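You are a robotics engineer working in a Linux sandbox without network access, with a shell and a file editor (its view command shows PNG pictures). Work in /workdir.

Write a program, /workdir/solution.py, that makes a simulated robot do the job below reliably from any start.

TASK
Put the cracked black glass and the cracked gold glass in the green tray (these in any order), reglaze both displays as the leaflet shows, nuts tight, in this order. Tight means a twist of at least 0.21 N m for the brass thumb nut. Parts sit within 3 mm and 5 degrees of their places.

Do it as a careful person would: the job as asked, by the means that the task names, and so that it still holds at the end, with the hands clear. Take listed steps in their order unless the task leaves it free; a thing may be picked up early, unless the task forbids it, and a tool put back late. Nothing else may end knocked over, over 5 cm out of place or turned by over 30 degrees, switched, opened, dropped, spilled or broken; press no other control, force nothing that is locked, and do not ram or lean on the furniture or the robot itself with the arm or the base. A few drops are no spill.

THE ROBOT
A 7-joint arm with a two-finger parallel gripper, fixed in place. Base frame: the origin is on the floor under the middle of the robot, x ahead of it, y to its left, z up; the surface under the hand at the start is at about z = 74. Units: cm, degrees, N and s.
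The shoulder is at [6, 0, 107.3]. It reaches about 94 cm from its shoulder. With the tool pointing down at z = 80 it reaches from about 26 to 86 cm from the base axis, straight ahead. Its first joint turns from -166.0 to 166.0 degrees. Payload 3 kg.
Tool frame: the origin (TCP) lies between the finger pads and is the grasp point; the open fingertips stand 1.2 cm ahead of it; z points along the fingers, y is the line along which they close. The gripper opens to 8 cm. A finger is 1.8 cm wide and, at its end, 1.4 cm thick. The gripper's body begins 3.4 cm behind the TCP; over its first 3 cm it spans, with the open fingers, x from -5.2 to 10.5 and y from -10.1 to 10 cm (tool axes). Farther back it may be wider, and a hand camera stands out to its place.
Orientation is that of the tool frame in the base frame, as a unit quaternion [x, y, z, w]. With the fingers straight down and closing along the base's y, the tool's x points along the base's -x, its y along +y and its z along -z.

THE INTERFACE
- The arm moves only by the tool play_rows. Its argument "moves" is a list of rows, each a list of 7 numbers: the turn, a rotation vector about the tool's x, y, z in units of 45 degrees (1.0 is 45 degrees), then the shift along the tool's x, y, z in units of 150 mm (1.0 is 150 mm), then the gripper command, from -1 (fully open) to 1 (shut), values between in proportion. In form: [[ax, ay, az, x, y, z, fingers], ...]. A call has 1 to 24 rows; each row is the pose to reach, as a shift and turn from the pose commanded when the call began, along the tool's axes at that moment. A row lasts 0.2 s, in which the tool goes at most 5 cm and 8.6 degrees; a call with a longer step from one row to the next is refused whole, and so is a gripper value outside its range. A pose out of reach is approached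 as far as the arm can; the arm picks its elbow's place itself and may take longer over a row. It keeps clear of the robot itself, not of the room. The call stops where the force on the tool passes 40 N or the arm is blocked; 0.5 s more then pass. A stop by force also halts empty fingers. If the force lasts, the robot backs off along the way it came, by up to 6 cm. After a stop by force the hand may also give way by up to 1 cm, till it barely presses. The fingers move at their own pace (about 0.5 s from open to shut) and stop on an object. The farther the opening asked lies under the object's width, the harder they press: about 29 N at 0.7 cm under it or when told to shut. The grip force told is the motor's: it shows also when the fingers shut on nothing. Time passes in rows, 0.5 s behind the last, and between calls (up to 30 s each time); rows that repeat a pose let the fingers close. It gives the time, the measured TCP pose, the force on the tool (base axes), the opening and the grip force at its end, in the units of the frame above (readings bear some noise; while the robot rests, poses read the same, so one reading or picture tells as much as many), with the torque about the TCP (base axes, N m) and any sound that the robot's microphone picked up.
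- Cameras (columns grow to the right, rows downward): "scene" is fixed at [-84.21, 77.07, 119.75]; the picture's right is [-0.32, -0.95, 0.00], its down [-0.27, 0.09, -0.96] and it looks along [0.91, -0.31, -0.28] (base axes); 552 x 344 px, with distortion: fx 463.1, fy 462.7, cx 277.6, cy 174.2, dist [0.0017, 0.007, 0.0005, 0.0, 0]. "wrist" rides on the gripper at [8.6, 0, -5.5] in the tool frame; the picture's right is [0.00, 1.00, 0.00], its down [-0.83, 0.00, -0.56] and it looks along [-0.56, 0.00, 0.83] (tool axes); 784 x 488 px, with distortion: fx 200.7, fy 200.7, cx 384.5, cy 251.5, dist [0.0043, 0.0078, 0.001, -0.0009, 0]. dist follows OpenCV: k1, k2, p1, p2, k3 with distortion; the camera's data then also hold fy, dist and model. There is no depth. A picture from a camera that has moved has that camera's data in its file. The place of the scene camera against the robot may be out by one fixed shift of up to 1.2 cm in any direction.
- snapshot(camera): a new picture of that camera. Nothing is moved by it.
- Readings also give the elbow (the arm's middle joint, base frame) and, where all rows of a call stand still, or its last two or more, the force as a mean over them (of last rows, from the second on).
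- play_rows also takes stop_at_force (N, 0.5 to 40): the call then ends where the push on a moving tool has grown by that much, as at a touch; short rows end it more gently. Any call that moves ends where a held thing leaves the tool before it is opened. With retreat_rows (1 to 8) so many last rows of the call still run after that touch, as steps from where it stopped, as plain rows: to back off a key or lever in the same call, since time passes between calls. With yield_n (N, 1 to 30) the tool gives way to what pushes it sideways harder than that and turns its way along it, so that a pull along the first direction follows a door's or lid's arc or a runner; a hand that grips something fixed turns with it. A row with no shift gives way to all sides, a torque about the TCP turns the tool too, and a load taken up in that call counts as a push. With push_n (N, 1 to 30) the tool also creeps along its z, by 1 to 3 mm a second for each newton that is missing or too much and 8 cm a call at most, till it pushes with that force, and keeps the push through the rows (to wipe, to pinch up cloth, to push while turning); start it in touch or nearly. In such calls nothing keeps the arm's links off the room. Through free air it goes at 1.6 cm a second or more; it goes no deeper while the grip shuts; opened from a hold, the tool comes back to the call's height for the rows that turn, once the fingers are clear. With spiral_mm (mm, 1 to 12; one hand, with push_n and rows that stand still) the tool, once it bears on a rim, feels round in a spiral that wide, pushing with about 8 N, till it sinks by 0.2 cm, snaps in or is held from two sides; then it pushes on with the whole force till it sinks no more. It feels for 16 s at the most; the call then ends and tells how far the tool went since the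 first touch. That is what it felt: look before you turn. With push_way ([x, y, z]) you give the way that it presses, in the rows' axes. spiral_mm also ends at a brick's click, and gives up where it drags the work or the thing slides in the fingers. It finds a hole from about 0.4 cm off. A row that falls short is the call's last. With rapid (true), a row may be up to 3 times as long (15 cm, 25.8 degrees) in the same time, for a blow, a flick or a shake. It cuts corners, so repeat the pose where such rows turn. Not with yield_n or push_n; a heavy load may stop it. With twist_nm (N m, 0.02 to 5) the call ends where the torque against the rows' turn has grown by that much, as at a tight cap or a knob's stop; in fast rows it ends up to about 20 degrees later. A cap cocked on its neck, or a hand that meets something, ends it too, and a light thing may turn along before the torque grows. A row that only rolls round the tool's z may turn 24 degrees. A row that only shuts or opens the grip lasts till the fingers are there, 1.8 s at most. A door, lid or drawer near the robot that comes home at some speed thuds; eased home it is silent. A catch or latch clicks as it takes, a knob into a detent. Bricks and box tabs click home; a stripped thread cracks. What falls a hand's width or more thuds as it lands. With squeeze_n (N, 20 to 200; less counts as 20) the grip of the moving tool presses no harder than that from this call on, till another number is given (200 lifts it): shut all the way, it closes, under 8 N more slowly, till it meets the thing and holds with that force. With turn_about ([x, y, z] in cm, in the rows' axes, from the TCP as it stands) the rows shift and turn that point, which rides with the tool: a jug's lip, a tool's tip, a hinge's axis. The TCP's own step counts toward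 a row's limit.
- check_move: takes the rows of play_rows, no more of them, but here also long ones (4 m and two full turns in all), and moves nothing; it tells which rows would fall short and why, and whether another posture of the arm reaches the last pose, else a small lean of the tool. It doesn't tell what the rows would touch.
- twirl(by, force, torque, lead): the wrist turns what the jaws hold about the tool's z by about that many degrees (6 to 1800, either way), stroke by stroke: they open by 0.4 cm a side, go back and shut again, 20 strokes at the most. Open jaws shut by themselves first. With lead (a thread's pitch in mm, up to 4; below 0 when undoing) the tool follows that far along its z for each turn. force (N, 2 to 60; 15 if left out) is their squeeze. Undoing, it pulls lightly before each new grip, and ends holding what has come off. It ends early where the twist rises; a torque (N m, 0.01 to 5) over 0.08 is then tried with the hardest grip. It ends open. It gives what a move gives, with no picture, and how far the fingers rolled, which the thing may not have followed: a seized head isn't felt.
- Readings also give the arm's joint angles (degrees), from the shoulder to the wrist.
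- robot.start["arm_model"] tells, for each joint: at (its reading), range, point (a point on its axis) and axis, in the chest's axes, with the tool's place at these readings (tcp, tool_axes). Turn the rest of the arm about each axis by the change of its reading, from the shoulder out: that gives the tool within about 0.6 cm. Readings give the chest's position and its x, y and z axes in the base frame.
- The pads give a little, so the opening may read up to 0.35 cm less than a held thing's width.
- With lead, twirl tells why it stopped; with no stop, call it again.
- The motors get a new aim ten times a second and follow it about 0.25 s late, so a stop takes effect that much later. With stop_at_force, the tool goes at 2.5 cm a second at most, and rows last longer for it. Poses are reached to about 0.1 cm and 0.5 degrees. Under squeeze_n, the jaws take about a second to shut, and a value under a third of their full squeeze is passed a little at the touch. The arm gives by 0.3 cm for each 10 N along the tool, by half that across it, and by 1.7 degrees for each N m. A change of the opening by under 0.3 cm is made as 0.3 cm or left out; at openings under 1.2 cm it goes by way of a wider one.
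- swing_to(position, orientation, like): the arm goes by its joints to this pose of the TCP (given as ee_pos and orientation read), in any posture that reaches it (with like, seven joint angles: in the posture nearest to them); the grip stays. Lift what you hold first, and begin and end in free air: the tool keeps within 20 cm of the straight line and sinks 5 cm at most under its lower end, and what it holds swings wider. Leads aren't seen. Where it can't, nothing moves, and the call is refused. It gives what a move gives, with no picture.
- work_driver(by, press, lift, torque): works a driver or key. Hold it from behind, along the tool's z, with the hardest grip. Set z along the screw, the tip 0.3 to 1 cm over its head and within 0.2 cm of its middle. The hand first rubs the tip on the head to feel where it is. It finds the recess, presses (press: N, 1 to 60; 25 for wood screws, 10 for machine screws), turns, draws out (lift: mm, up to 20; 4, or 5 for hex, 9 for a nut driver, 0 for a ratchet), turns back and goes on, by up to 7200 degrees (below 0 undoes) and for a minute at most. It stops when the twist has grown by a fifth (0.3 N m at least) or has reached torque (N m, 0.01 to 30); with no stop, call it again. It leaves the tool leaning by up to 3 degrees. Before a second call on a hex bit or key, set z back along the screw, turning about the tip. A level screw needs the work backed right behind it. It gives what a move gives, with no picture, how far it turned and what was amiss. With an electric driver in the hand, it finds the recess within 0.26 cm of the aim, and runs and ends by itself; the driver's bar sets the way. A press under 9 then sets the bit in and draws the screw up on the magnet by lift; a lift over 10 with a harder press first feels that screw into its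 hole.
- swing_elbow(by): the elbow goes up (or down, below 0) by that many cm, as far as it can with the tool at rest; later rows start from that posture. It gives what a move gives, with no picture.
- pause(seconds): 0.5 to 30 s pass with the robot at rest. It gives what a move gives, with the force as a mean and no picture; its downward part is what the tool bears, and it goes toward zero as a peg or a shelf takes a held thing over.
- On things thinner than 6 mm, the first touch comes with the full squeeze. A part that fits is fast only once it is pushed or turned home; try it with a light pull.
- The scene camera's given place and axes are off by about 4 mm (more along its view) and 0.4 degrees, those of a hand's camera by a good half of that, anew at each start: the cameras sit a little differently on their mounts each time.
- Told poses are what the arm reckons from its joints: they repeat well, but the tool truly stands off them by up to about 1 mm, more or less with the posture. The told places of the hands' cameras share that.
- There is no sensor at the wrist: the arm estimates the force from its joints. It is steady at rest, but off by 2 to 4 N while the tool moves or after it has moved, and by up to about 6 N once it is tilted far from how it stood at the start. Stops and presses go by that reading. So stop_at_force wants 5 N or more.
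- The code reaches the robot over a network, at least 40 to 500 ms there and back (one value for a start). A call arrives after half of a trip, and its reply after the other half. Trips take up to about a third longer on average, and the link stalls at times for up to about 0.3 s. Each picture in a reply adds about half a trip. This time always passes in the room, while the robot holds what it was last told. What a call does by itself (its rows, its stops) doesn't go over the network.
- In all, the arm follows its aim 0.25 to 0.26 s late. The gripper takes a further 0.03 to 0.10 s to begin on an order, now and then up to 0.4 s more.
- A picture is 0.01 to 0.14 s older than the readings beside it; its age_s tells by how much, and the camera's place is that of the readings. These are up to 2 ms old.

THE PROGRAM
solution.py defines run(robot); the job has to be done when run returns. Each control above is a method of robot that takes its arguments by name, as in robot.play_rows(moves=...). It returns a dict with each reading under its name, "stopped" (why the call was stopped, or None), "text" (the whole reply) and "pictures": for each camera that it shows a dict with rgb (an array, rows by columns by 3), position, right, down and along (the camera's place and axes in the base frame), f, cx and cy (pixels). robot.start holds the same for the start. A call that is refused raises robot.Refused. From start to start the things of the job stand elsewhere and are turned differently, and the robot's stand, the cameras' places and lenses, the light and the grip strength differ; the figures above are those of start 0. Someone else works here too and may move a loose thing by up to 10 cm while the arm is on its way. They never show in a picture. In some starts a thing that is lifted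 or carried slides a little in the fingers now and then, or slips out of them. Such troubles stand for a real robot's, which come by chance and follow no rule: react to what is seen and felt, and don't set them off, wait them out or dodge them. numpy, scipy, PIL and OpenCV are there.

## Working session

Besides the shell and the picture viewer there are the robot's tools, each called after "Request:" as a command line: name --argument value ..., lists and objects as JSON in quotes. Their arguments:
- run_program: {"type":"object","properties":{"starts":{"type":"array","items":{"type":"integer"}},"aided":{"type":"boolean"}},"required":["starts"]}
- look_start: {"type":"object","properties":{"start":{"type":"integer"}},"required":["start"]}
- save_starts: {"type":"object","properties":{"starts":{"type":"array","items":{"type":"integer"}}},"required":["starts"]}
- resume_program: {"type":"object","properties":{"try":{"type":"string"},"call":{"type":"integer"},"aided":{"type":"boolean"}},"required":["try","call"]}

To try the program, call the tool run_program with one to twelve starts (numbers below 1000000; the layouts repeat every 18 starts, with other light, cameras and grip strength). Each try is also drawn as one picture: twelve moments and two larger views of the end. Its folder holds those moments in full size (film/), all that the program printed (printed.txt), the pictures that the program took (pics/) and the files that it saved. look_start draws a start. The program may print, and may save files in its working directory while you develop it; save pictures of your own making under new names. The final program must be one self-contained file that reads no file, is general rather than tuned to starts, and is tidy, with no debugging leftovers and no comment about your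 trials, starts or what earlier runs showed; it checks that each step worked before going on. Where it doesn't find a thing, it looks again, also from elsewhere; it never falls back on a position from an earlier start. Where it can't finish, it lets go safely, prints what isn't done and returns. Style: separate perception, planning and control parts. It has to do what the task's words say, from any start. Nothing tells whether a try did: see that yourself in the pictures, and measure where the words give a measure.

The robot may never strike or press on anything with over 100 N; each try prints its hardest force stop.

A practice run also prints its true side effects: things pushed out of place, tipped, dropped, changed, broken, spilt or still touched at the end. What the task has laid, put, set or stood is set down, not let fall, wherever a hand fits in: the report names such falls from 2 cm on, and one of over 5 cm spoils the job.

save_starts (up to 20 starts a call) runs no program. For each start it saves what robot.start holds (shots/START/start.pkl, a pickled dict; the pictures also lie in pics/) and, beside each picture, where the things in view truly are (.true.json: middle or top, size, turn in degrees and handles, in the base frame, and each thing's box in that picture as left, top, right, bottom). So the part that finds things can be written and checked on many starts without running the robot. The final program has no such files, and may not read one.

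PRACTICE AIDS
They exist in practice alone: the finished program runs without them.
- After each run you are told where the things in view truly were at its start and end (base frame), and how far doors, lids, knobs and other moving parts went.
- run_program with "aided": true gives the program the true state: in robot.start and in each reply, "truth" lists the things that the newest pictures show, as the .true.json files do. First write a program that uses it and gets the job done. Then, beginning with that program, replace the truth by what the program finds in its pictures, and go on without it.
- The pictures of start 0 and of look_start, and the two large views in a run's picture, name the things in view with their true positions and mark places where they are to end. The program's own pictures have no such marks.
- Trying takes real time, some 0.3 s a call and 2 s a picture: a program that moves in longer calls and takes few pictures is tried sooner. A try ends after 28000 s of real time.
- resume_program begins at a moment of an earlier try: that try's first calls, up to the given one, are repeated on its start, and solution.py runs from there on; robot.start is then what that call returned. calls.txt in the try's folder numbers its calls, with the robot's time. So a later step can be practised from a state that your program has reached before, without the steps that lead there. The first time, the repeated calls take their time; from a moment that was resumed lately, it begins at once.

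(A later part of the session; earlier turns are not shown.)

```bash
cd /workdir && ls && wc -l solution.py src/*.py && diff <(cat src/*.py) solution.py | head -5; ls -d */058* 058* 2>/dev/null | head -20; cat build.sh
```

```text
__pycache__
build.sh
dev
pics
runs
shots
solution.py
src
start0
  1792 solution.py
    83 src/a_head.py
   232 src/b_parts.py
   306 src/c_perception.py
   386 src/d_planning.py
   639 src/e_control.py
   146 src/f_job.py
  3584 total
runs/058_start600
runs/058_start601
runs/058_start602
runs/058_start603
runs/058_start604
runs/058_start605
runs/058_start606
runs/058_start607
runs/058_start608
runs/058_start609
runs/058_start610
runs/058_start611
#!/bin/bash
# usage: build.sh [extra dev files...]
cd /workdir; cat src/*.py "$@" > solution.py; python3 -m py_compile solution.py && wc -l solution.py
```

```bash
cd /workdir && cat src/a_head.py src/b_parts.py
```

```text
"""Scrap two cracked glasses and reglaze both displays in the bonding mould.

The file has five parts: geometry helpers, the catalogue of parts, perception,
planning and control; the job at the end ties them together.
Lengths are in cm, angles in degrees and poses are 4 x 4 matrices in the base frame.
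"""
from dataclasses import dataclass, field, replace
from functools import cached_property
from itertools import combinations, islice, product

import cv2
import numpy as np
from scipy.ndimage import gaussian_filter1d
from scipy.optimize import least_squares, linprog
from scipy.spatial.transform import Rotation


# ============================================================================
# Geometry
# ============================================================================

def pose(x=0.0, y=0.0, z=0.0, yaw=0.0):
    """A level pose."""
    return motion([x, y, z, 0.0, 0.0, yaw])


def motion(step):
    """The pose of a shift and a rotation vector."""
    result = np.eye(4)
    result[:3, :3] = Rotation.from_rotvec(np.radians(step[3:])).as_matrix()
    result[:3, 3] = step[:3]
    return result


def step_between(start, end):
    """The shift and rotation vector from one pose to another, in the axes of the first."""
    change = np.linalg.solve(start, end)
    return np.r_[change[:3, 3], np.degrees(Rotation.from_matrix(change[:3, :3]).as_rotvec())]


def transform(frame, points):
    return np.asarray(points, float) @ frame[:3, :3].T + frame[:3, 3]


def raised(frame, height):
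    return pose(z=height) @ frame


def yaw_of(frame):
    return np.degrees(np.arctan2(frame[1, 0] - frame[0, 1], frame[0, 0] + frame[1, 1]))


def tilt_of(frame):
    return np.degrees(np.arccos(np.clip(frame[2, 2], -1.0, 1.0)))


def levelled(frame):
    return pose(*frame[:3, 3], yaw_of(frame))


def unit(angle):
    return pose(yaw=angle)[:2, 0]


def apart(first, second):
    """The distance between two poses, seen from above."""
    return float(np.hypot(*(first[:2, 3] - second[:2, 3])))


def wrap(angle, period=360.0):
    return (angle + period / 2) % period - period / 2


def box(x, y, z):
    """The corners of a box that is given by three ranges."""
    return np.array([(a, b, c) for a in x for b in y for c in z], float)


def grid(x, y, z, spacing):
    """Points all over a level rectangle that is given by two ranges."""
    xs, ys = (np.linspace(*ends, int(np.ptp(ends) / spacing) + 2) for ends in (x, y))
    return box(xs, ys, (z,))


# ============================================================================
# Catalogue: what the parts look like
# ============================================================================
# A part's origin is the middle of its underside. Its edges are rows of
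# (point, outward normal, depth of the wall under the edge, index of a tone);
# the tone is the mix of red, green and blue that is greater inside the edge.
# Its spots are rows of (point, index of a paint); a paint is a range of
# redness, of yellowness and of lightness. Its faces are the rectangles that a
# hand meets from above, each as the pose of its middle and its two half sizes.

TONES = np.array([(-.22, -.65, -.13), (.2, .3, .5), (-.7, 0, .7), (.7, 0, -.7),
                  (.7, -.7, 0), (-.7, .7, 0), (.3, 0, -1), (-1, 0, .4)], np.float32)
DARK, WHITE, BLUE, YELLOW, RED, GREEN, GOLD, TINTED = range(len(TONES))

PAINTS = np.array([[(-.05, .05), (-.04, .065), (0, .72)], [(-.04, .045), (-.04, .055), (.85, 9)],
                   [(-.05, .05), (-.04, .055), (0, 9)], [(-1, -.06), (-1, -.02), (0, 9)],
                   [(-1, -.1), (.08, 1), (0, 9)], [(.18, .38), (.03, .15), (0, 9)],
                   [(.03, .3), (.12, .4), (0, 9)], [(.01, .13), (.1, .25), (0, 9)],
                   [(-1, 1), (-1, .125), (0, 9)],
                   [(-1, 1), (-1, 1), (.55, 9)]])
SOOT, CHALK, GREY, AZURE, GRASS, CORAL, AMBER, STRAW, NOT_AMBER, NOT_SOOT = range(len(PAINTS))


def line(start, end, z, tone, wall=0.0, trim=0.2):
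    """An edge that has the inside on its left."""
    start, end = np.array(start, float), np.array(end, float)
    length = np.linalg.norm(end - start)
    along = (end - start) / length
    stations = np.linspace(trim, length - trim, max(2, round(length / 0.35)))
    return np.array([[*(start + s * along), z, along[1], -along[0], wall, tone] for s in stations])


def chain(corners, z, tone, wall=0.0, trim=0.2):
    return np.vstack([line(a, b, z, tone, wall, trim) for a, b in zip(corners, corners[1:])])


def outline(corners, z, tone, wall=0.0, trim=0.2):
    return chain(corners + corners[:1], z, tone, wall, trim)


def rectangle(x, y, z, tone, wall=0.0, trim=0.2):
    corners = [(x[0], y[0]), (x[1], y[0]), (x[1], y[1]), (x[0], y[1])]
    return outline(corners, z, tone, wall, trim)


def circle(x, y, radius, z, tone, wall=0.0, count=16):
    angles = np.arange(count) * 2 * np.pi / count
    return np.array([[x + radius * c, y + radius * s, z, c, s, wall, tone]
                     for c, s in zip(np.cos(angles), np.sin(angles))])


def dodecagon(radius, z, tone, wall):
    corners = circle(0, 0, radius, z, tone, count=24)[1::2, :2]
    return outline(list(corners), z, tone, wall)


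def spots(xs, ys, z, paint):
    return np.array([(x, y, z, paint) for x in xs for y in ys], float)


def ring(radius, z, paint):
    return np.c_[circle(0, 0, radius, z, 0, count=8)[:, :3], np.full(8, paint)]


def face(x, y, z, half_x, half_y):
    return [(pose(x, y, z), (half_x, half_y))]


def mirrored_faces(x, y, *rest):
    return [each for a in {x, -x} for b in {y, -y} for each in face(a, b, *rest)]


@dataclass
class Grip:
    span: float                   # the part's width between the fingers
    tips: float                   # height of the fingertips over its underside
    headings: tuple               # of the tool, against the part
    offsets: tuple = (0.0,)       # of the fingers from its middle, along the heading
    rolls: tuple = (0.0,)         # of the tool; the fingers square a thick part up as they shut
    play: tuple = (0.15, 0.05, 0.3, 2, 3, 1)      # how far it may shift and turn between them


@dataclass
class Righting:
    """How a part that lies the wrong way up is set on a pedestal, and rolled there towards its x."""
    perch: np.ndarray             # its pose on the pedestal
    span: float = 0.0             # its width between the fingers that roll it
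    turns: tuple = ()             # the x and z of their tips and their lean, before and after each quarter turn


@dataclass(eq=False)
class Kind:
    name: str
    size: tuple
    edges: np.ndarray
    spots: np.ndarray
    symmetry: float = 360.0       # the turn after which it looks the same
    height: float = 0.0           # of its underside over the bench, as supplied
    count: int = 1
    grip: Grip = None
    faces: list = None
    tumbles: tuple = ((15, 0), (0, 22))           # tilts about its x and y, either way, that a fall leads to
    drawing: np.ndarray = field(default_factory=pose)     # the frame of its edges and spots
    righting: Righting = None     # for one that lies the wrong way up

    def __post_init__(self):
        width, length, thickness = self.size
        self.faces = self.faces or face(0, 0, thickness, width / 2, length / 2)
        self.ranges = (-width / 2, width / 2), (-length / 2, length / 2)
        self.corners = box(*self.ranges, (0, thickness))
        self.underside = grid(*self.ranges, 0, 0.3)

    def displacement(self, first, second):
        """How far its corners lie apart at two poses, seen from above."""
        return np.hypot(*(transform(first, self.corners) - transform(second, self.corners))[:, :2].T).max()

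    def rise(self, first, second):
        """How much higher each of its corners lies at the second of two poses."""
        return (transform(second, self.corners) - transform(first, self.corners))[:, 2]


BENCH_HEIGHT = 74.0               # roughly; it is measured on the mould
BASE_HEIGHT, REST_HEIGHT = 2.0, 2.5
BED_X, BAR_Y, STUD_X = 4.2, 6.4, 9.8
PIN_TOP, DOWEL_TOP, STUD_TOP = 0.82, 1.15, 3.65
TALLEST_PART = 3.5
NUT_WHEEL = 1.08                  # the height of a nut's twelve-sided wheel, which has a boss under it


def glass_edges(tone):
    return np.vstack([rectangle((-2.9, 2.9), (-6.1, 6.1), 0.2, tone, 0.2, 0.6),
                      chain([(2.55, 4.5), (2.55, -4.47), (-2.55, -4.47), (-2.55, 4.5)], 0.2, tone)])


def glass_spots(frame_paint):
    return np.vstack([spots((-2.1, -1.6, 1.6, 2.1), (-5.6, 5.5), 0.2, frame_paint),
                      spots((-1.2, 1.2), (-3, 0, 2), 0.2, GREY)])


def flat_grip(span, tips):
    return Grip(span, tips, (90, -90), (2.0, -2.0, 2.8, -2.8, 0.0, 3.7, -3.7, 4.6, -4.6, 5.5, -5.5), (0, 8, -8))


ROLLS = (0, 4, -4, 8, -8, 12, -12)
REST_PITCH = 9.2                  # of the two pedestals of a double rest
REST_LINK = face(0, 0, 0.2 - REST_HEIGHT, REST_PITCH / 2, 5)
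DISPLAY_UNDER_GLASS = pose(0, -1.6, -0.2)
LABELS = np.vstack([rectangle((-8.5, 8.5), (-8.9, -7.7), 0, YELLOW), rectangle((-8.5, 8.5), (7.7, 8.9), 0, WHITE)])

EMPTY_MOULD = Kind(
    "bonding mould", (23, 18, 0.5),
    np.vstack([LABELS, *(rectangle((x - 2.2, x + 2.2), (-5, 5), 0.5, BLUE, 0.5, 0.3) for x in (-BED_X, BED_X))]),
    spots((-BED_X, BED_X), (-3, 0, 3), 0.5, AZURE))
MOULD = Kind(
    "bonding mould", (23, 18, 0.5),
    np.vstack([LABELS, *(chain(list(side * np.array([(8.5, -8.93), (11.41, -8.93), (11.41, 8.93), (8.5, 8.93)])),
                               0, BLUE, trim=0.3) for side in (1, -1))]),
    np.vstack([spots((-10.5, 10.5), (-8, 8), 0, GREY), spots((-7.8, 7.8), (-8.3,), 0, AMBER)]), height=BASE_HEIGHT,
    faces=(face(0, 0, 0, 11.5, 9) + mirrored_faces(BED_X, 0, 0.5, 2.2, 5)
           + mirrored_faces(STUD_X, 0, STUD_TOP, 0.4, 0.4) + mirrored_faces(7.8, 6.8, DOWEL_TOP, 0.3, 0.3)
           + [each for x, y in ((-3, 4.2), (3, 4.2), (-1.9, 5.9), (1.9, 5.9))
              for each in mirrored_faces(BED_X + x, y, PIN_TOP, 0.2, 0.2)]))
LEAFLET = Kind(
    "leaflet", (42.7, 15, 26), line((-21.3, 0), (21.3, 0), 0.3, WHITE),
    np.vstack([spots(np.linspace(-20, 20, 9), (z * 0.58,), z, CHALK) for z in (1.5, 4, 7)]),
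    count=2, faces=[(motion([0, 7.3, 13, 60, 0, 0]), (21.4, 15))])
PEDESTAL = Kind(
    "top of a pedestal", (3.6, 9, 0), rectangle((-1.8, 1.8), (-4.5, 4.5), 0, WHITE, trim=0.3),
    spots((-1, 1), (-3, 0, 3), 0, GREY), symmetry=180,
    faces=face(0, 0, 0, 1.8, 4.5) + face(0, 0, 0.2 - REST_HEIGHT, 2.6, 5.1))
TRAY = Kind(
    "green tray", (16, 15, 2.5), rectangle((-8, 8), (-7.5, 7.5), 2.4, GREEN, 2.0, 1.2),
    spots((-6, 0, 6), (-6, 6), 1.5, GRASS), symmetry=180,
    faces=face(0, 0, 0.4, 8, 7.5) + mirrored_faces(7.85, 0, 2.5, 0.15, 7.5) + mirrored_faces(0, 7.35, 2.5, 8, 0.15))
GOLD_GLASS = Kind(
    "cracked gold glass", (5.8, 12.2, 0.2), glass_edges(YELLOW), glass_spots(STRAW),
    height=REST_HEIGHT + 0.2, grip=flat_grip(5.8, -0.8))
BLACK_GLASS = Kind(
    "cracked black glass", (5.8, 12.2, 0.2), glass_edges(DARK), glass_spots(SOOT),
    height=REST_HEIGHT + 0.2, grip=flat_grip(5.8, -0.8))
DISPLAY = Kind(
    "bare display", (5.4, 11.2, 0.2),
    np.vstack([chain([(2.7, -4.45), (2.7, 5.6), (-2.7, 5.6), (-2.7, -4.45)], 0.2, DARK, 0.2),
               chain([(1.2, -5.6), (2.7, -5.6), (2.7, -4.45), (-2.7, -4.45), (-2.7, -5.6), (-1.2, -5.6)],
                     0.2, YELLOW),
               rectangle((-1.08, 1.08), (-5.15, -4.7), 0.2, BLUE, trim=0.15)]),
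    np.vstack([spots((-2.2, -1.6, 1.6, 2.2), (-5.05,), 0.2, AMBER), spots((-1.5, 1.5), (-3, 4), 0.2, GREY)]),
    height=REST_HEIGHT, count=2, grip=flat_grip(5.4, -0.75), faces=face(0, 0, 0.2, 2.5, 5.6))
BAR = Kind(
    "black guide bar", (17, 2.4, 1.45),
    outline([(-8.5, -1.2), (8.5, -1.2), (8.5, 1.2), (7.2, 1.2), (7.2, 0.2), (1.2, 0.2), (1.2, 1.2),
             (-1.2, 1.2), (-1.2, 0.2), (-7.2, 0.2), (-7.2, 1.2), (-8.5, 1.2)], 1.45, DARK, 1.45),
    np.vstack([spots(np.linspace(-7, 7, 5), (-0.5,), 1.0, SOOT), spots((-7.8, 0, 7.8), (0.6,), 1.0, SOOT),
               spots((-4.2, 4.2), (-2.8, 2.2), 0.7, NOT_SOOT), spots((-10.2, 10.2), (0,), 0.7, NOT_SOOT)]),
    count=2, grip=Grip(2.4, 0.25, (0, 180), rolls=ROLLS), tumbles=((0, 8), (35, 0)))
NEW_GLASS = Kind(
    "new white glass", (5.8, 12.2, 0.2),
    np.vstack([glass_edges(WHITE), rectangle((-1.2, 1.2), (5.2, 5.55), 0.2, DARK, trim=0.15)]),
    glass_spots(CHALK), height=REST_HEIGHT, count=2, grip=flat_grip(5.8, -0.75))
PAD = Kind(
    "orange press pad", (5.6, 11.8, 0.4), rectangle((-2.8, 2.8), (-5.9, 5.9), 0.4, RED, 0.4, 0.6),
    spots((-2, 2), (-5, 0, 5), 0.4, CORAL),
    symmetry=180, height=REST_HEIGHT, count=2, grip=flat_grip(5.6, -0.5))
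PLATE = Kind(
    "clear press plate", (22, 13.2, 3.5),
    np.vstack([rectangle((-11, 11), (-6.6, 6.6), 0.8, TINTED), circle(0, 0, 1.38, 3.4, DARK, 1.6, 32)]),
    ring(0.7, 3.0, SOOT), symmetry=180,
    grip=Grip(2.8, 1.5, (90, -90, 60, -60, 120, -120), play=(0.1, 0.008, 0.3, 1, 2, 4)),
    faces=face(0, 0, 0.8, 11, 6.6) + face(0, 0, 3.5, 1.4, 1.4))
NUT = Kind(
    "brass thumb nut", (3, 3, 1.5),
    np.vstack([dodecagon(1.49, 1.5, GOLD, NUT_WHEEL), circle(0, 0, 0.42, 1.5, DARK, count=12)]),
    np.vstack([ring(0.95, 1.4, AMBER), ring(2.9, 0.8, NOT_AMBER)]),
    symmetry=30, count=2, grip=Grip(2.9, 0.25, range(0, 360, 15), rolls=ROLLS, play=(0.008, 0.008, 0.3, 1, 2, 4)))

# The postures in which a fall may leave a nut or a bar. Those of a bar share its x axis.
FLIPPED_NUT = replace(
    NUT, edges=np.vstack([dodecagon(1.49, NUT_WHEEL, GOLD, NUT_WHEEL), circle(0, 0, 0.42, 1.5, DARK, count=12)]),
    spots=np.vstack([ring(1.0, 1.0, AMBER), ring(2.9, 0.5, NOT_AMBER)]),
    righting=Righting(pose(), 2.9, (((0, 0.54, -25), (0, 1.45, 62)), ((0, 1.45, -25), (0, 0.96, 62)))))
FLIPPED_BAR = replace(
    BAR, drawing=pose(yaw=180),
    righting=Righting(pose(yaw=-90), 2.4, (((-1.2, 0.5, -22), (-1.0, 2.45, 50)), ((-0.1, 1.9, -22), (0.3, 1.5, 45)))))
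TEETH_UP = replace(
    BAR, size=(17, 1.45, 2.4), faces=None, grip=Grip(1.45, 0.8, (0, 180), rolls=ROLLS), tumbles=((0, 8),),
    drawing=motion([0, 0.725, 1.2, 90, 0, 0]), righting=Righting(pose(yaw=-90), 2.4, FLIPPED_BAR.righting.turns[1:]))
TEETH_DOWN = replace(
    TEETH_UP, grip=replace(TEETH_UP.grip, tips=1.5), drawing=motion([0, -0.725, 1.2, -90, 0, 0]),
    righting=Righting(pose(-1.2, yaw=90) @ motion([0, 0, 0, 38, 0, 0]) @ pose(0, 0.725)))
POSTURES = {NUT.name: (NUT, FLIPPED_NUT), BAR.name: (BAR, TEETH_UP, TEETH_DOWN)}
END_FOR_END = {BAR: FLIPPED_BAR, FLIPPED_BAR: BAR, TEETH_UP: TEETH_UP, TEETH_DOWN: TEETH_DOWN}    # these look alike
```

```bash
cd /workdir && cat src/c_perception.py
```

```text
# ============================================================================
# Perception
# ============================================================================

CLOSELY, WIDELY = (6, 4, 2.5, 1.5), (10, 6, 4, 2.5, 1.5)      # pixels that a fit searches, pass by pass


class Calibration:
    """Corrections to what a camera tells: its mount (6), focal length, centre (2) and k1."""
    SPREAD = np.array([.3, .3, .3, .3, .3, .3, .7, .7, .7, .002])

    def __init__(self):
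        self.values = np.zeros(len(self.SPREAD))


def camera_pose(shot):
    axes = np.column_stack([shot["right"], shot["down"], shot["along"]])
    return motion(np.r_[shot["position"], Rotation.from_matrix(axes).as_rotvec(degrees=True)])


class Picture:
    """A picture with the camera that took it and the pixels that can be trusted."""

    def __init__(self, shot, calibration, told=None):
        self.rgb = np.asarray(shot["rgb"], np.float32)
        self.calibration = calibration
        self.lens = [shot["f"], shot.get("fy", shot["f"]), shot["cx"], shot["cy"]]
        self.distortion = list(shot.get("dist", [0.0] * 5))
        self.told = camera_pose(shot) if told is None else told
        self.clear = np.zeros(self.rgb.shape[:2], np.uint8)
        self.clear[4:-4, 4:-4] = 1

    @property
    def camera(self):
        return self.told @ motion(self.calibration.values[:6])

    def project(self, points):
        """Pixels of points; those out of the field of view land far off the picture."""
        camera = self.camera
        local = (points - camera[:3, 3]) @ camera[:3, :3]
        depth = np.maximum(local[..., 2], 1e-3)
        x, y = np.clip(local[..., 0] / depth, -3, 3), np.clip(local[..., 1] / depth, -3, 3)
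        df, dx, dy, dk = self.calibration.values[6:]
        fx, fy, cx, cy = self.lens
        k1, k2, p1, p2, k3 = self.distortion
        r2 = x * x + y * y
        radial = 1 + r2 * (k1 + dk + r2 * (k2 + r2 * k3))
        u = (fx + df) * (x * radial + 2 * p1 * x * y + p2 * (r2 + 2 * x * x)) + cx + dx - 0.5
        v = (fy + df) * (y * radial + p1 * (r2 + 2 * y * y) + 2 * p2 * x * y) + cy + dy - 0.5
        return np.stack([u, v], axis=-1)

    def sample(self, pixels, image=None, mode=cv2.INTER_LINEAR):
        grid = pixels.astype(np.float32)
        return cv2.remap(self.rgb if image is None else image, grid[..., 0], grid[..., 1], mode)

    def sees(self, pixels):
        return self.sample(np.atleast_3d(pixels.T).T.reshape(-1, 1, 2), self.clear,
                           cv2.INTER_NEAREST).reshape(pixels.shape[:-1]) > 0

    @cached_property
    def hues(self):
        """Redness, yellowness and lightness of each pixel."""
        red, green, blue = cv2.split(cv2.GaussianBlur(self.rgb, (0, 0), 0.8))
        total = red + green + blue + 30
        return np.dstack([(red - green) / total, (green - blue) / total,
                          total / np.float32(np.percentile(total[:300:4, ::4], 65))])

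    def painted(self, pixels, paints):
        """Which pixels show their paint."""
        hues, ranges = self.sample(pixels, self.hues), PAINTS[paints]
        return ((hues > ranges[..., 0]) & (hues < ranges[..., 1])).all(-1)

    def cover(self, corners, margin=4):
        """Distrust the pixels behind a convex body."""
        pixels = np.clip(self.project(corners), -3000, 3000)
        hull = cv2.convexHull(pixels.astype(np.int32))
        cv2.fillConvexPoly(self.clear, hull, 0)
        cv2.polylines(self.clear, [hull], True, 0, 2 * margin)

    def cover_gripper(self, tool, opening):
        """Distrust the pixels behind the fingers and the hand."""
        for side in (-1, 1):
            tip = box((-.9, .9), (opening / 2, opening / 2 + 1.5), (-.6, 1.2))
            shank = np.vstack([box((-.9, .9), (opening / 2 + 1, opening / 2 + 1.6), (-.5,)),
                               box((-1.1, 1.1), (opening / 2 + .6, opening / 2 + 2.9), (-3.4,))])
            for body in (tip, shank):
                self.cover(transform(tool, body * [1, side, 1]), 6)
        self.cover(transform(tool, box((-5, 2.6), (-10, 10), (-3.4, -5))), 6)


@dataclass
class Sighting:
    kind: Kind
    pose: np.ndarray
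    support: float                # how well the pictures confirm the edges in view, from 0 to 1
    visible: float                # share of the edge points that are in view
    likeness: float               # share of the spots in view that have their paint

    @property
    def merit(self):
        return self.support * (0.5 + 0.5 * self.likeness) * min(1.0, self.visible / 0.5)


def find_edges(picture, edges, frame, reach):
    """Search along each edge's normal, `reach` pixels either way, for a step of its tone.

    Returns the edge points in view (in the part's frame), the pixels found for them, the
    normals in the picture, which of the points were found and which lie on lengthwise edges.
    """
    points, normals = edges[:, :3].copy(), np.c_[edges[:, 3:5], np.zeros(len(edges))]
    eye = np.linalg.solve(frame, picture.camera[:, 3])[:3]
    from_below = eye[2] < 0.7
    points[:, 2] -= edges[:, 5] * ((((eye - points) * normals).sum(1) > 0) != from_below)
    pixels = picture.project(transform(frame, points))
    in_view = picture.sees(pixels)
    points, normals, pixels = points[in_view], normals[in_view], pixels[in_view]
    if not len(points):
        return points, pixels, pixels, np.zeros(0, bool), np.zeros(0, bool)
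    along = picture.project(transform(frame, points + 0.02 * np.cross([0, 0, 1], normals))) - pixels
    along /= np.linalg.norm(along, axis=1, keepdims=True) + 1e-12
    outward = np.c_[-along[:, 1], along[:, 0]] * (-1 if from_below else 1)
    offsets = np.arange(-reach - 2.5, reach + 2.6, 0.25)
    grid = pixels[:, None] + offsets[None, :, None] * outward[:, None]
    colours = sum(picture.sample(grid + k * along[:, None], mode=cv2.INTER_CUBIC) for k in (-1, 0, 1))
    profile = np.einsum("nsc,nc->ns", colours / 3, TONES[edges[in_view, 6].astype(int)])
    slope = -4 * gaussian_filter1d(profile, 2.5, axis=1, order=1)
    peaks = (slope >= np.roll(slope, 1, 1)) & (slope > np.roll(slope, -1, 1)) & (abs(offsets) <= reach)
    merit = np.where(peaks, slope * np.exp(-0.8 * (offsets / reach) ** 2), 0)
    best, rows = merit.argmax(1).clip(1, len(offsets) - 2), np.arange(len(points))
    before, top, after = (slope[rows, best + k] for k in (-1, 0, 1))
    fraction = np.clip((after - before) / (2 * (2 * top - before - after) + 1e-9), -1, 1)
    found = pixels + (offsets[best] + 0.25 * fraction)[:, None] * outward
    return points, found, outward, peaks[rows, best] & (top > 2.0), abs(normals[:, 0]) > 0.7


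def misfit(picture, frame, matches):
    """How many pixels the found edges lie off those of a part at this pose."""
    points, found, outward, valid, _ = matches
    return ((picture.project(transform(frame, points[valid])) - found[valid]) * outward[valid]).sum(1)


def judge(kind, frame, pictures):
    """How well a part at this pose explains the pictures; its sides and ends count alike."""
    agreed, sides, paints, drawing = [], [], [], frame @ kind.drawing
    for picture in pictures:
        matches = find_edges(picture, kind.edges, drawing, 1.5)
        close = matches[3].copy()
        close[matches[3]] = abs(misfit(picture, drawing, matches)) < 0.9
        agreed.append(close)
        sides.append(matches[4])
        pixels = picture.project(transform(drawing, kind.spots[:, :3]))[None]
        paints.append(picture.painted(pixels, kind.spots[:, 3].astype(int))[picture.sees(pixels)])
    visible = max(map(len, agreed)) / len(kind.edges)
    agreed, sides, paints = map(np.concatenate, (agreed, sides, paints))
    shares = [agreed[group].sum() / max(group.sum(), 3) for group in (sides, ~sides)]
    return Sighting(kind, frame, float(np.sqrt(np.prod(shares))), visible, paints.mean() if len(paints) else 0.0)


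def fit(kind, guess, pictures, spread, reaches=CLOSELY, pivot=None):
    """Refine a pose on the edges.

    `spread` tells how far it may be off along and about the axes of `pivot`, or else its own.
    """
    pivot = guess if pivot is None else pivot
    spread, step, lever = np.asarray(spread, float), np.zeros(6), np.linalg.solve(pivot, guess)
    for reach in reaches:
        matches = [find_edges(p, kind.edges, pivot @ motion(step) @ lever @ kind.drawing, reach) for p in pictures]
        scale = max(0.3, reach / 4)

        def errors(trial):
            frame = pivot @ motion(trial) @ lever @ kind.drawing
            return np.concatenate([misfit(p, frame, m) for p, m in zip(pictures, matches)])

        error = errors(step)
        slopes = np.column_stack([errors(step + 1e-3 * axis) - error for axis in np.eye(6)]) / 1e-3
        for _ in range(5):
            weighted = slopes.T / (scale ** 2 + error ** 2) / 4
            change = np.linalg.solve(weighted @ slopes + np.diag(spread ** -2),
                                     weighted @ error + step / spread ** 2)
            step, error = step - change, error - slopes @ change
    return judge(kind, pivot @ motion(step) @ lever, pictures)


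def track(kind, guess, pictures, contact):
    """Fit a part that the fingers hold at the level pose `contact`; it may have slid or swung there."""
    best, bonus = fit(kind, guess, pictures, kind.grip.play, pivot=contact), 0.06
    for slide, swing in product((0, -0.5, 0.5, -1.0), (0, 5, -5, 12, -12, 22, -22)):
        if best.support > 0.8:
            break
        start = contact @ motion([0, 0, slide, 0, swing, 0]) @ np.linalg.solve(contact, guess)
        other = fit(kind, start, pictures, kind.grip.play, WIDELY, contact)
        if other.merit > best.merit + bonus:
            best, bonus = other, 0.0
    return best


def detect(kind, pictures, area, extent, heights, spread, tilts=()):
    """All likely places of a part in an area, at some heights over it and some tilts; the best first."""
    middle = pose(z=kind.size[2] / 2)
    turns = [pose()] + [middle @ motion([0, 0, 0, sign * x, sign * y, 0]) @ np.linalg.inv(middle)
                        for x, y in tilts for sign in (1, -1)]
    sightings = [fit(kind, place @ turn, pictures, spread, WIDELY if tilts else CLOSELY)
                 for height in heights
                 for score, place in search(kind, pictures, area @ pose(z=height), extent, count=kind.count + 3)
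                 for turn in turns if score > 0.12]
    sightings.sort(key=lambda s: -s.merit)
    sightings += [fit(kind, s.pose @ pose(yaw=180), pictures, spread) for s in sightings[:12] if kind.symmetry == 360]
    distinct = []
    for sighting in sorted(sightings, key=lambda s: -s.merit):
        if all(apart(sighting.pose, other.pose) > 0.8 * min(kind.size[:2]) for other in distinct):
            distinct.append(sighting)
    return distinct


def calibrate(calibration, pictures, guess):
    """Fit the wrist camera's corrections and the mould's pose to pictures from all round."""
    def apply(numbers):
        calibration.values = numbers[4:] * Calibration.SPREAD
        return guess @ pose(*numbers[:4])

    numbers = np.r_[np.zeros(4), calibration.values / Calibration.SPREAD]
    for reach in (9, 6, 4, 2.5, 1.5):
        mould = apply(numbers)
        matches = [find_edges(p, EMPTY_MOULD.edges, mould, reach) for p in pictures]

        def errors(trial):
            frame = apply(trial)
            return np.concatenate([misfit(p, frame, m) for p, m in zip(pictures, matches)] + [trial[4:]])

        numbers = least_squares(errors, numbers, loss="soft_l1", f_scale=reach / 6, max_nfev=12).x
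    return judge(EMPTY_MOULD, apply(numbers), pictures)


def search(kind, pictures, area, extent, turns=None, count=4, scale=4.0):
    """The best matches of a part that lies in the xy plane of the pose `area`.

    The pictures are redrawn as seen from above at `scale` pixels a cm, and the part's
    edges and spots are slid and turned over them, `extent` cm either way from the area's origin.
    Returns pairs of a score (at most 1) and a pose, the best first.
    """
    edges = kind.edges
    radius = max(np.hypot(*points[:, :2].T).max() for points in (edges, kind.spots))
    border = int(radius * scale) + 2
    half = (np.array(extent) * scale).astype(int)
    xs, ys = (np.arange(-h - border, h + border + 1) / scale for h in half)
    layers = edges[:, [2, 5, 6]]
    slopes = {(z, wall, tone): [slope_map(pictures, area @ pose(z=level), xs, ys, TONES[int(tone)])
                                for level in ((z, z - wall) if wall > 0.5 else (z,))]
              for z, wall, tone in np.unique(layers, axis=0)}
    paints = {(z, paint): paint_map(pictures, area @ pose(z=z), xs, ys, int(paint))
              for z, paint in np.unique(kind.spots[:, 2:], axis=0)}
    if turns is None:
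        turns = np.arange(0, kind.symmetry, min(6.0, 100 / (radius * scale)))
    columns, rows = 2 * half + 1
    best, best_turn = np.full((rows, columns), -1, np.float32), np.zeros((rows, columns))
    for turn in turns:
        turned = pose(yaw=turn)[:2, :2].T
        edge_cells, spot_cells = (np.rint(points[:, :2] @ turned * scale).astype(int) + border
                                  for points in (edges, kind.spots))
        score, across = np.zeros_like(best), {}
        for (i, j), (nx, ny), layer in zip(edge_cells, (edges[:, 3:5] @ turned).round(2), layers):
            key = (nx, ny, *layer)
            if key not in across:
                across[key] = np.max([cv2.addWeighted(x, -nx, y, -ny, 0) for x, y in slopes[key[2:]]], axis=0)
            score += across[key][j:j + rows, i:i + columns]
        likeness = sum(paints[tuple(layer)][j:j + rows, i:i + columns]
                       for (i, j), layer in zip(spot_cells, kind.spots[:, 2:])) / len(kind.spots)
        score *= (0.2 + 0.8 * likeness ** 2) / len(edges)
        best_turn[score > best] = turn
        np.maximum(best, score, out=best)
    matches = []
    for _ in range(count):
        j, i = np.unravel_index(best.argmax(), best.shape)
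        place = pose(xs[i + border], ys[j + border], 0, best_turn[j, i])
        matches.append((float(best[j, i]), area @ place))
        cv2.circle(best, (int(i), int(j)), int(0.7 * min(kind.size[:2]) * scale), -1, -1)
    return matches


def blend(pictures, plane, xs, ys, draw):
    """Merge what `draw` makes of each picture on a plane; the nearest view weighs most."""
    x, y = np.meshgrid(xs, ys)
    points = transform(plane, np.stack([x, y, np.zeros_like(x)], axis=-1))
    total, weight = 0.0, 1e-12
    for picture in pictures:
        pixels = picture.project(points)
        seen = cv2.erode(picture.sample(pixels, picture.clear, cv2.INTER_NEAREST), np.ones((3, 3)))
        nearness = seen * np.linalg.norm(points - picture.camera[:3, 3], axis=-1) ** -3
        total, weight = total + nearness * draw(picture, pixels), weight + nearness
    return (total / weight).astype(np.float32)


def slope_map(pictures, plane, xs, ys, tone):
    """The direction in which a tone rises, at each spot of a plane; shorter where it is faint."""
    def draw(picture, pixels):
        drawn = picture.sample(pixels, cv2.GaussianBlur(picture.rgb @ tone, (0, 0), 0.6))
        drawn = cv2.GaussianBlur(drawn, (0, 0), 0.7)
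        slope = np.array([cv2.Sobel(drawn, -1, 1, 0), cv2.Sobel(drawn, -1, 0, 1)]) / 8
        return slope / (np.hypot(*slope) + 4)

    return blend(pictures, plane, xs, ys, draw)


def paint_map(pictures, plane, xs, ys, paint):
    return blend(pictures, plane, xs, ys, lambda picture, pixels: picture.painted(pixels, paint))
```

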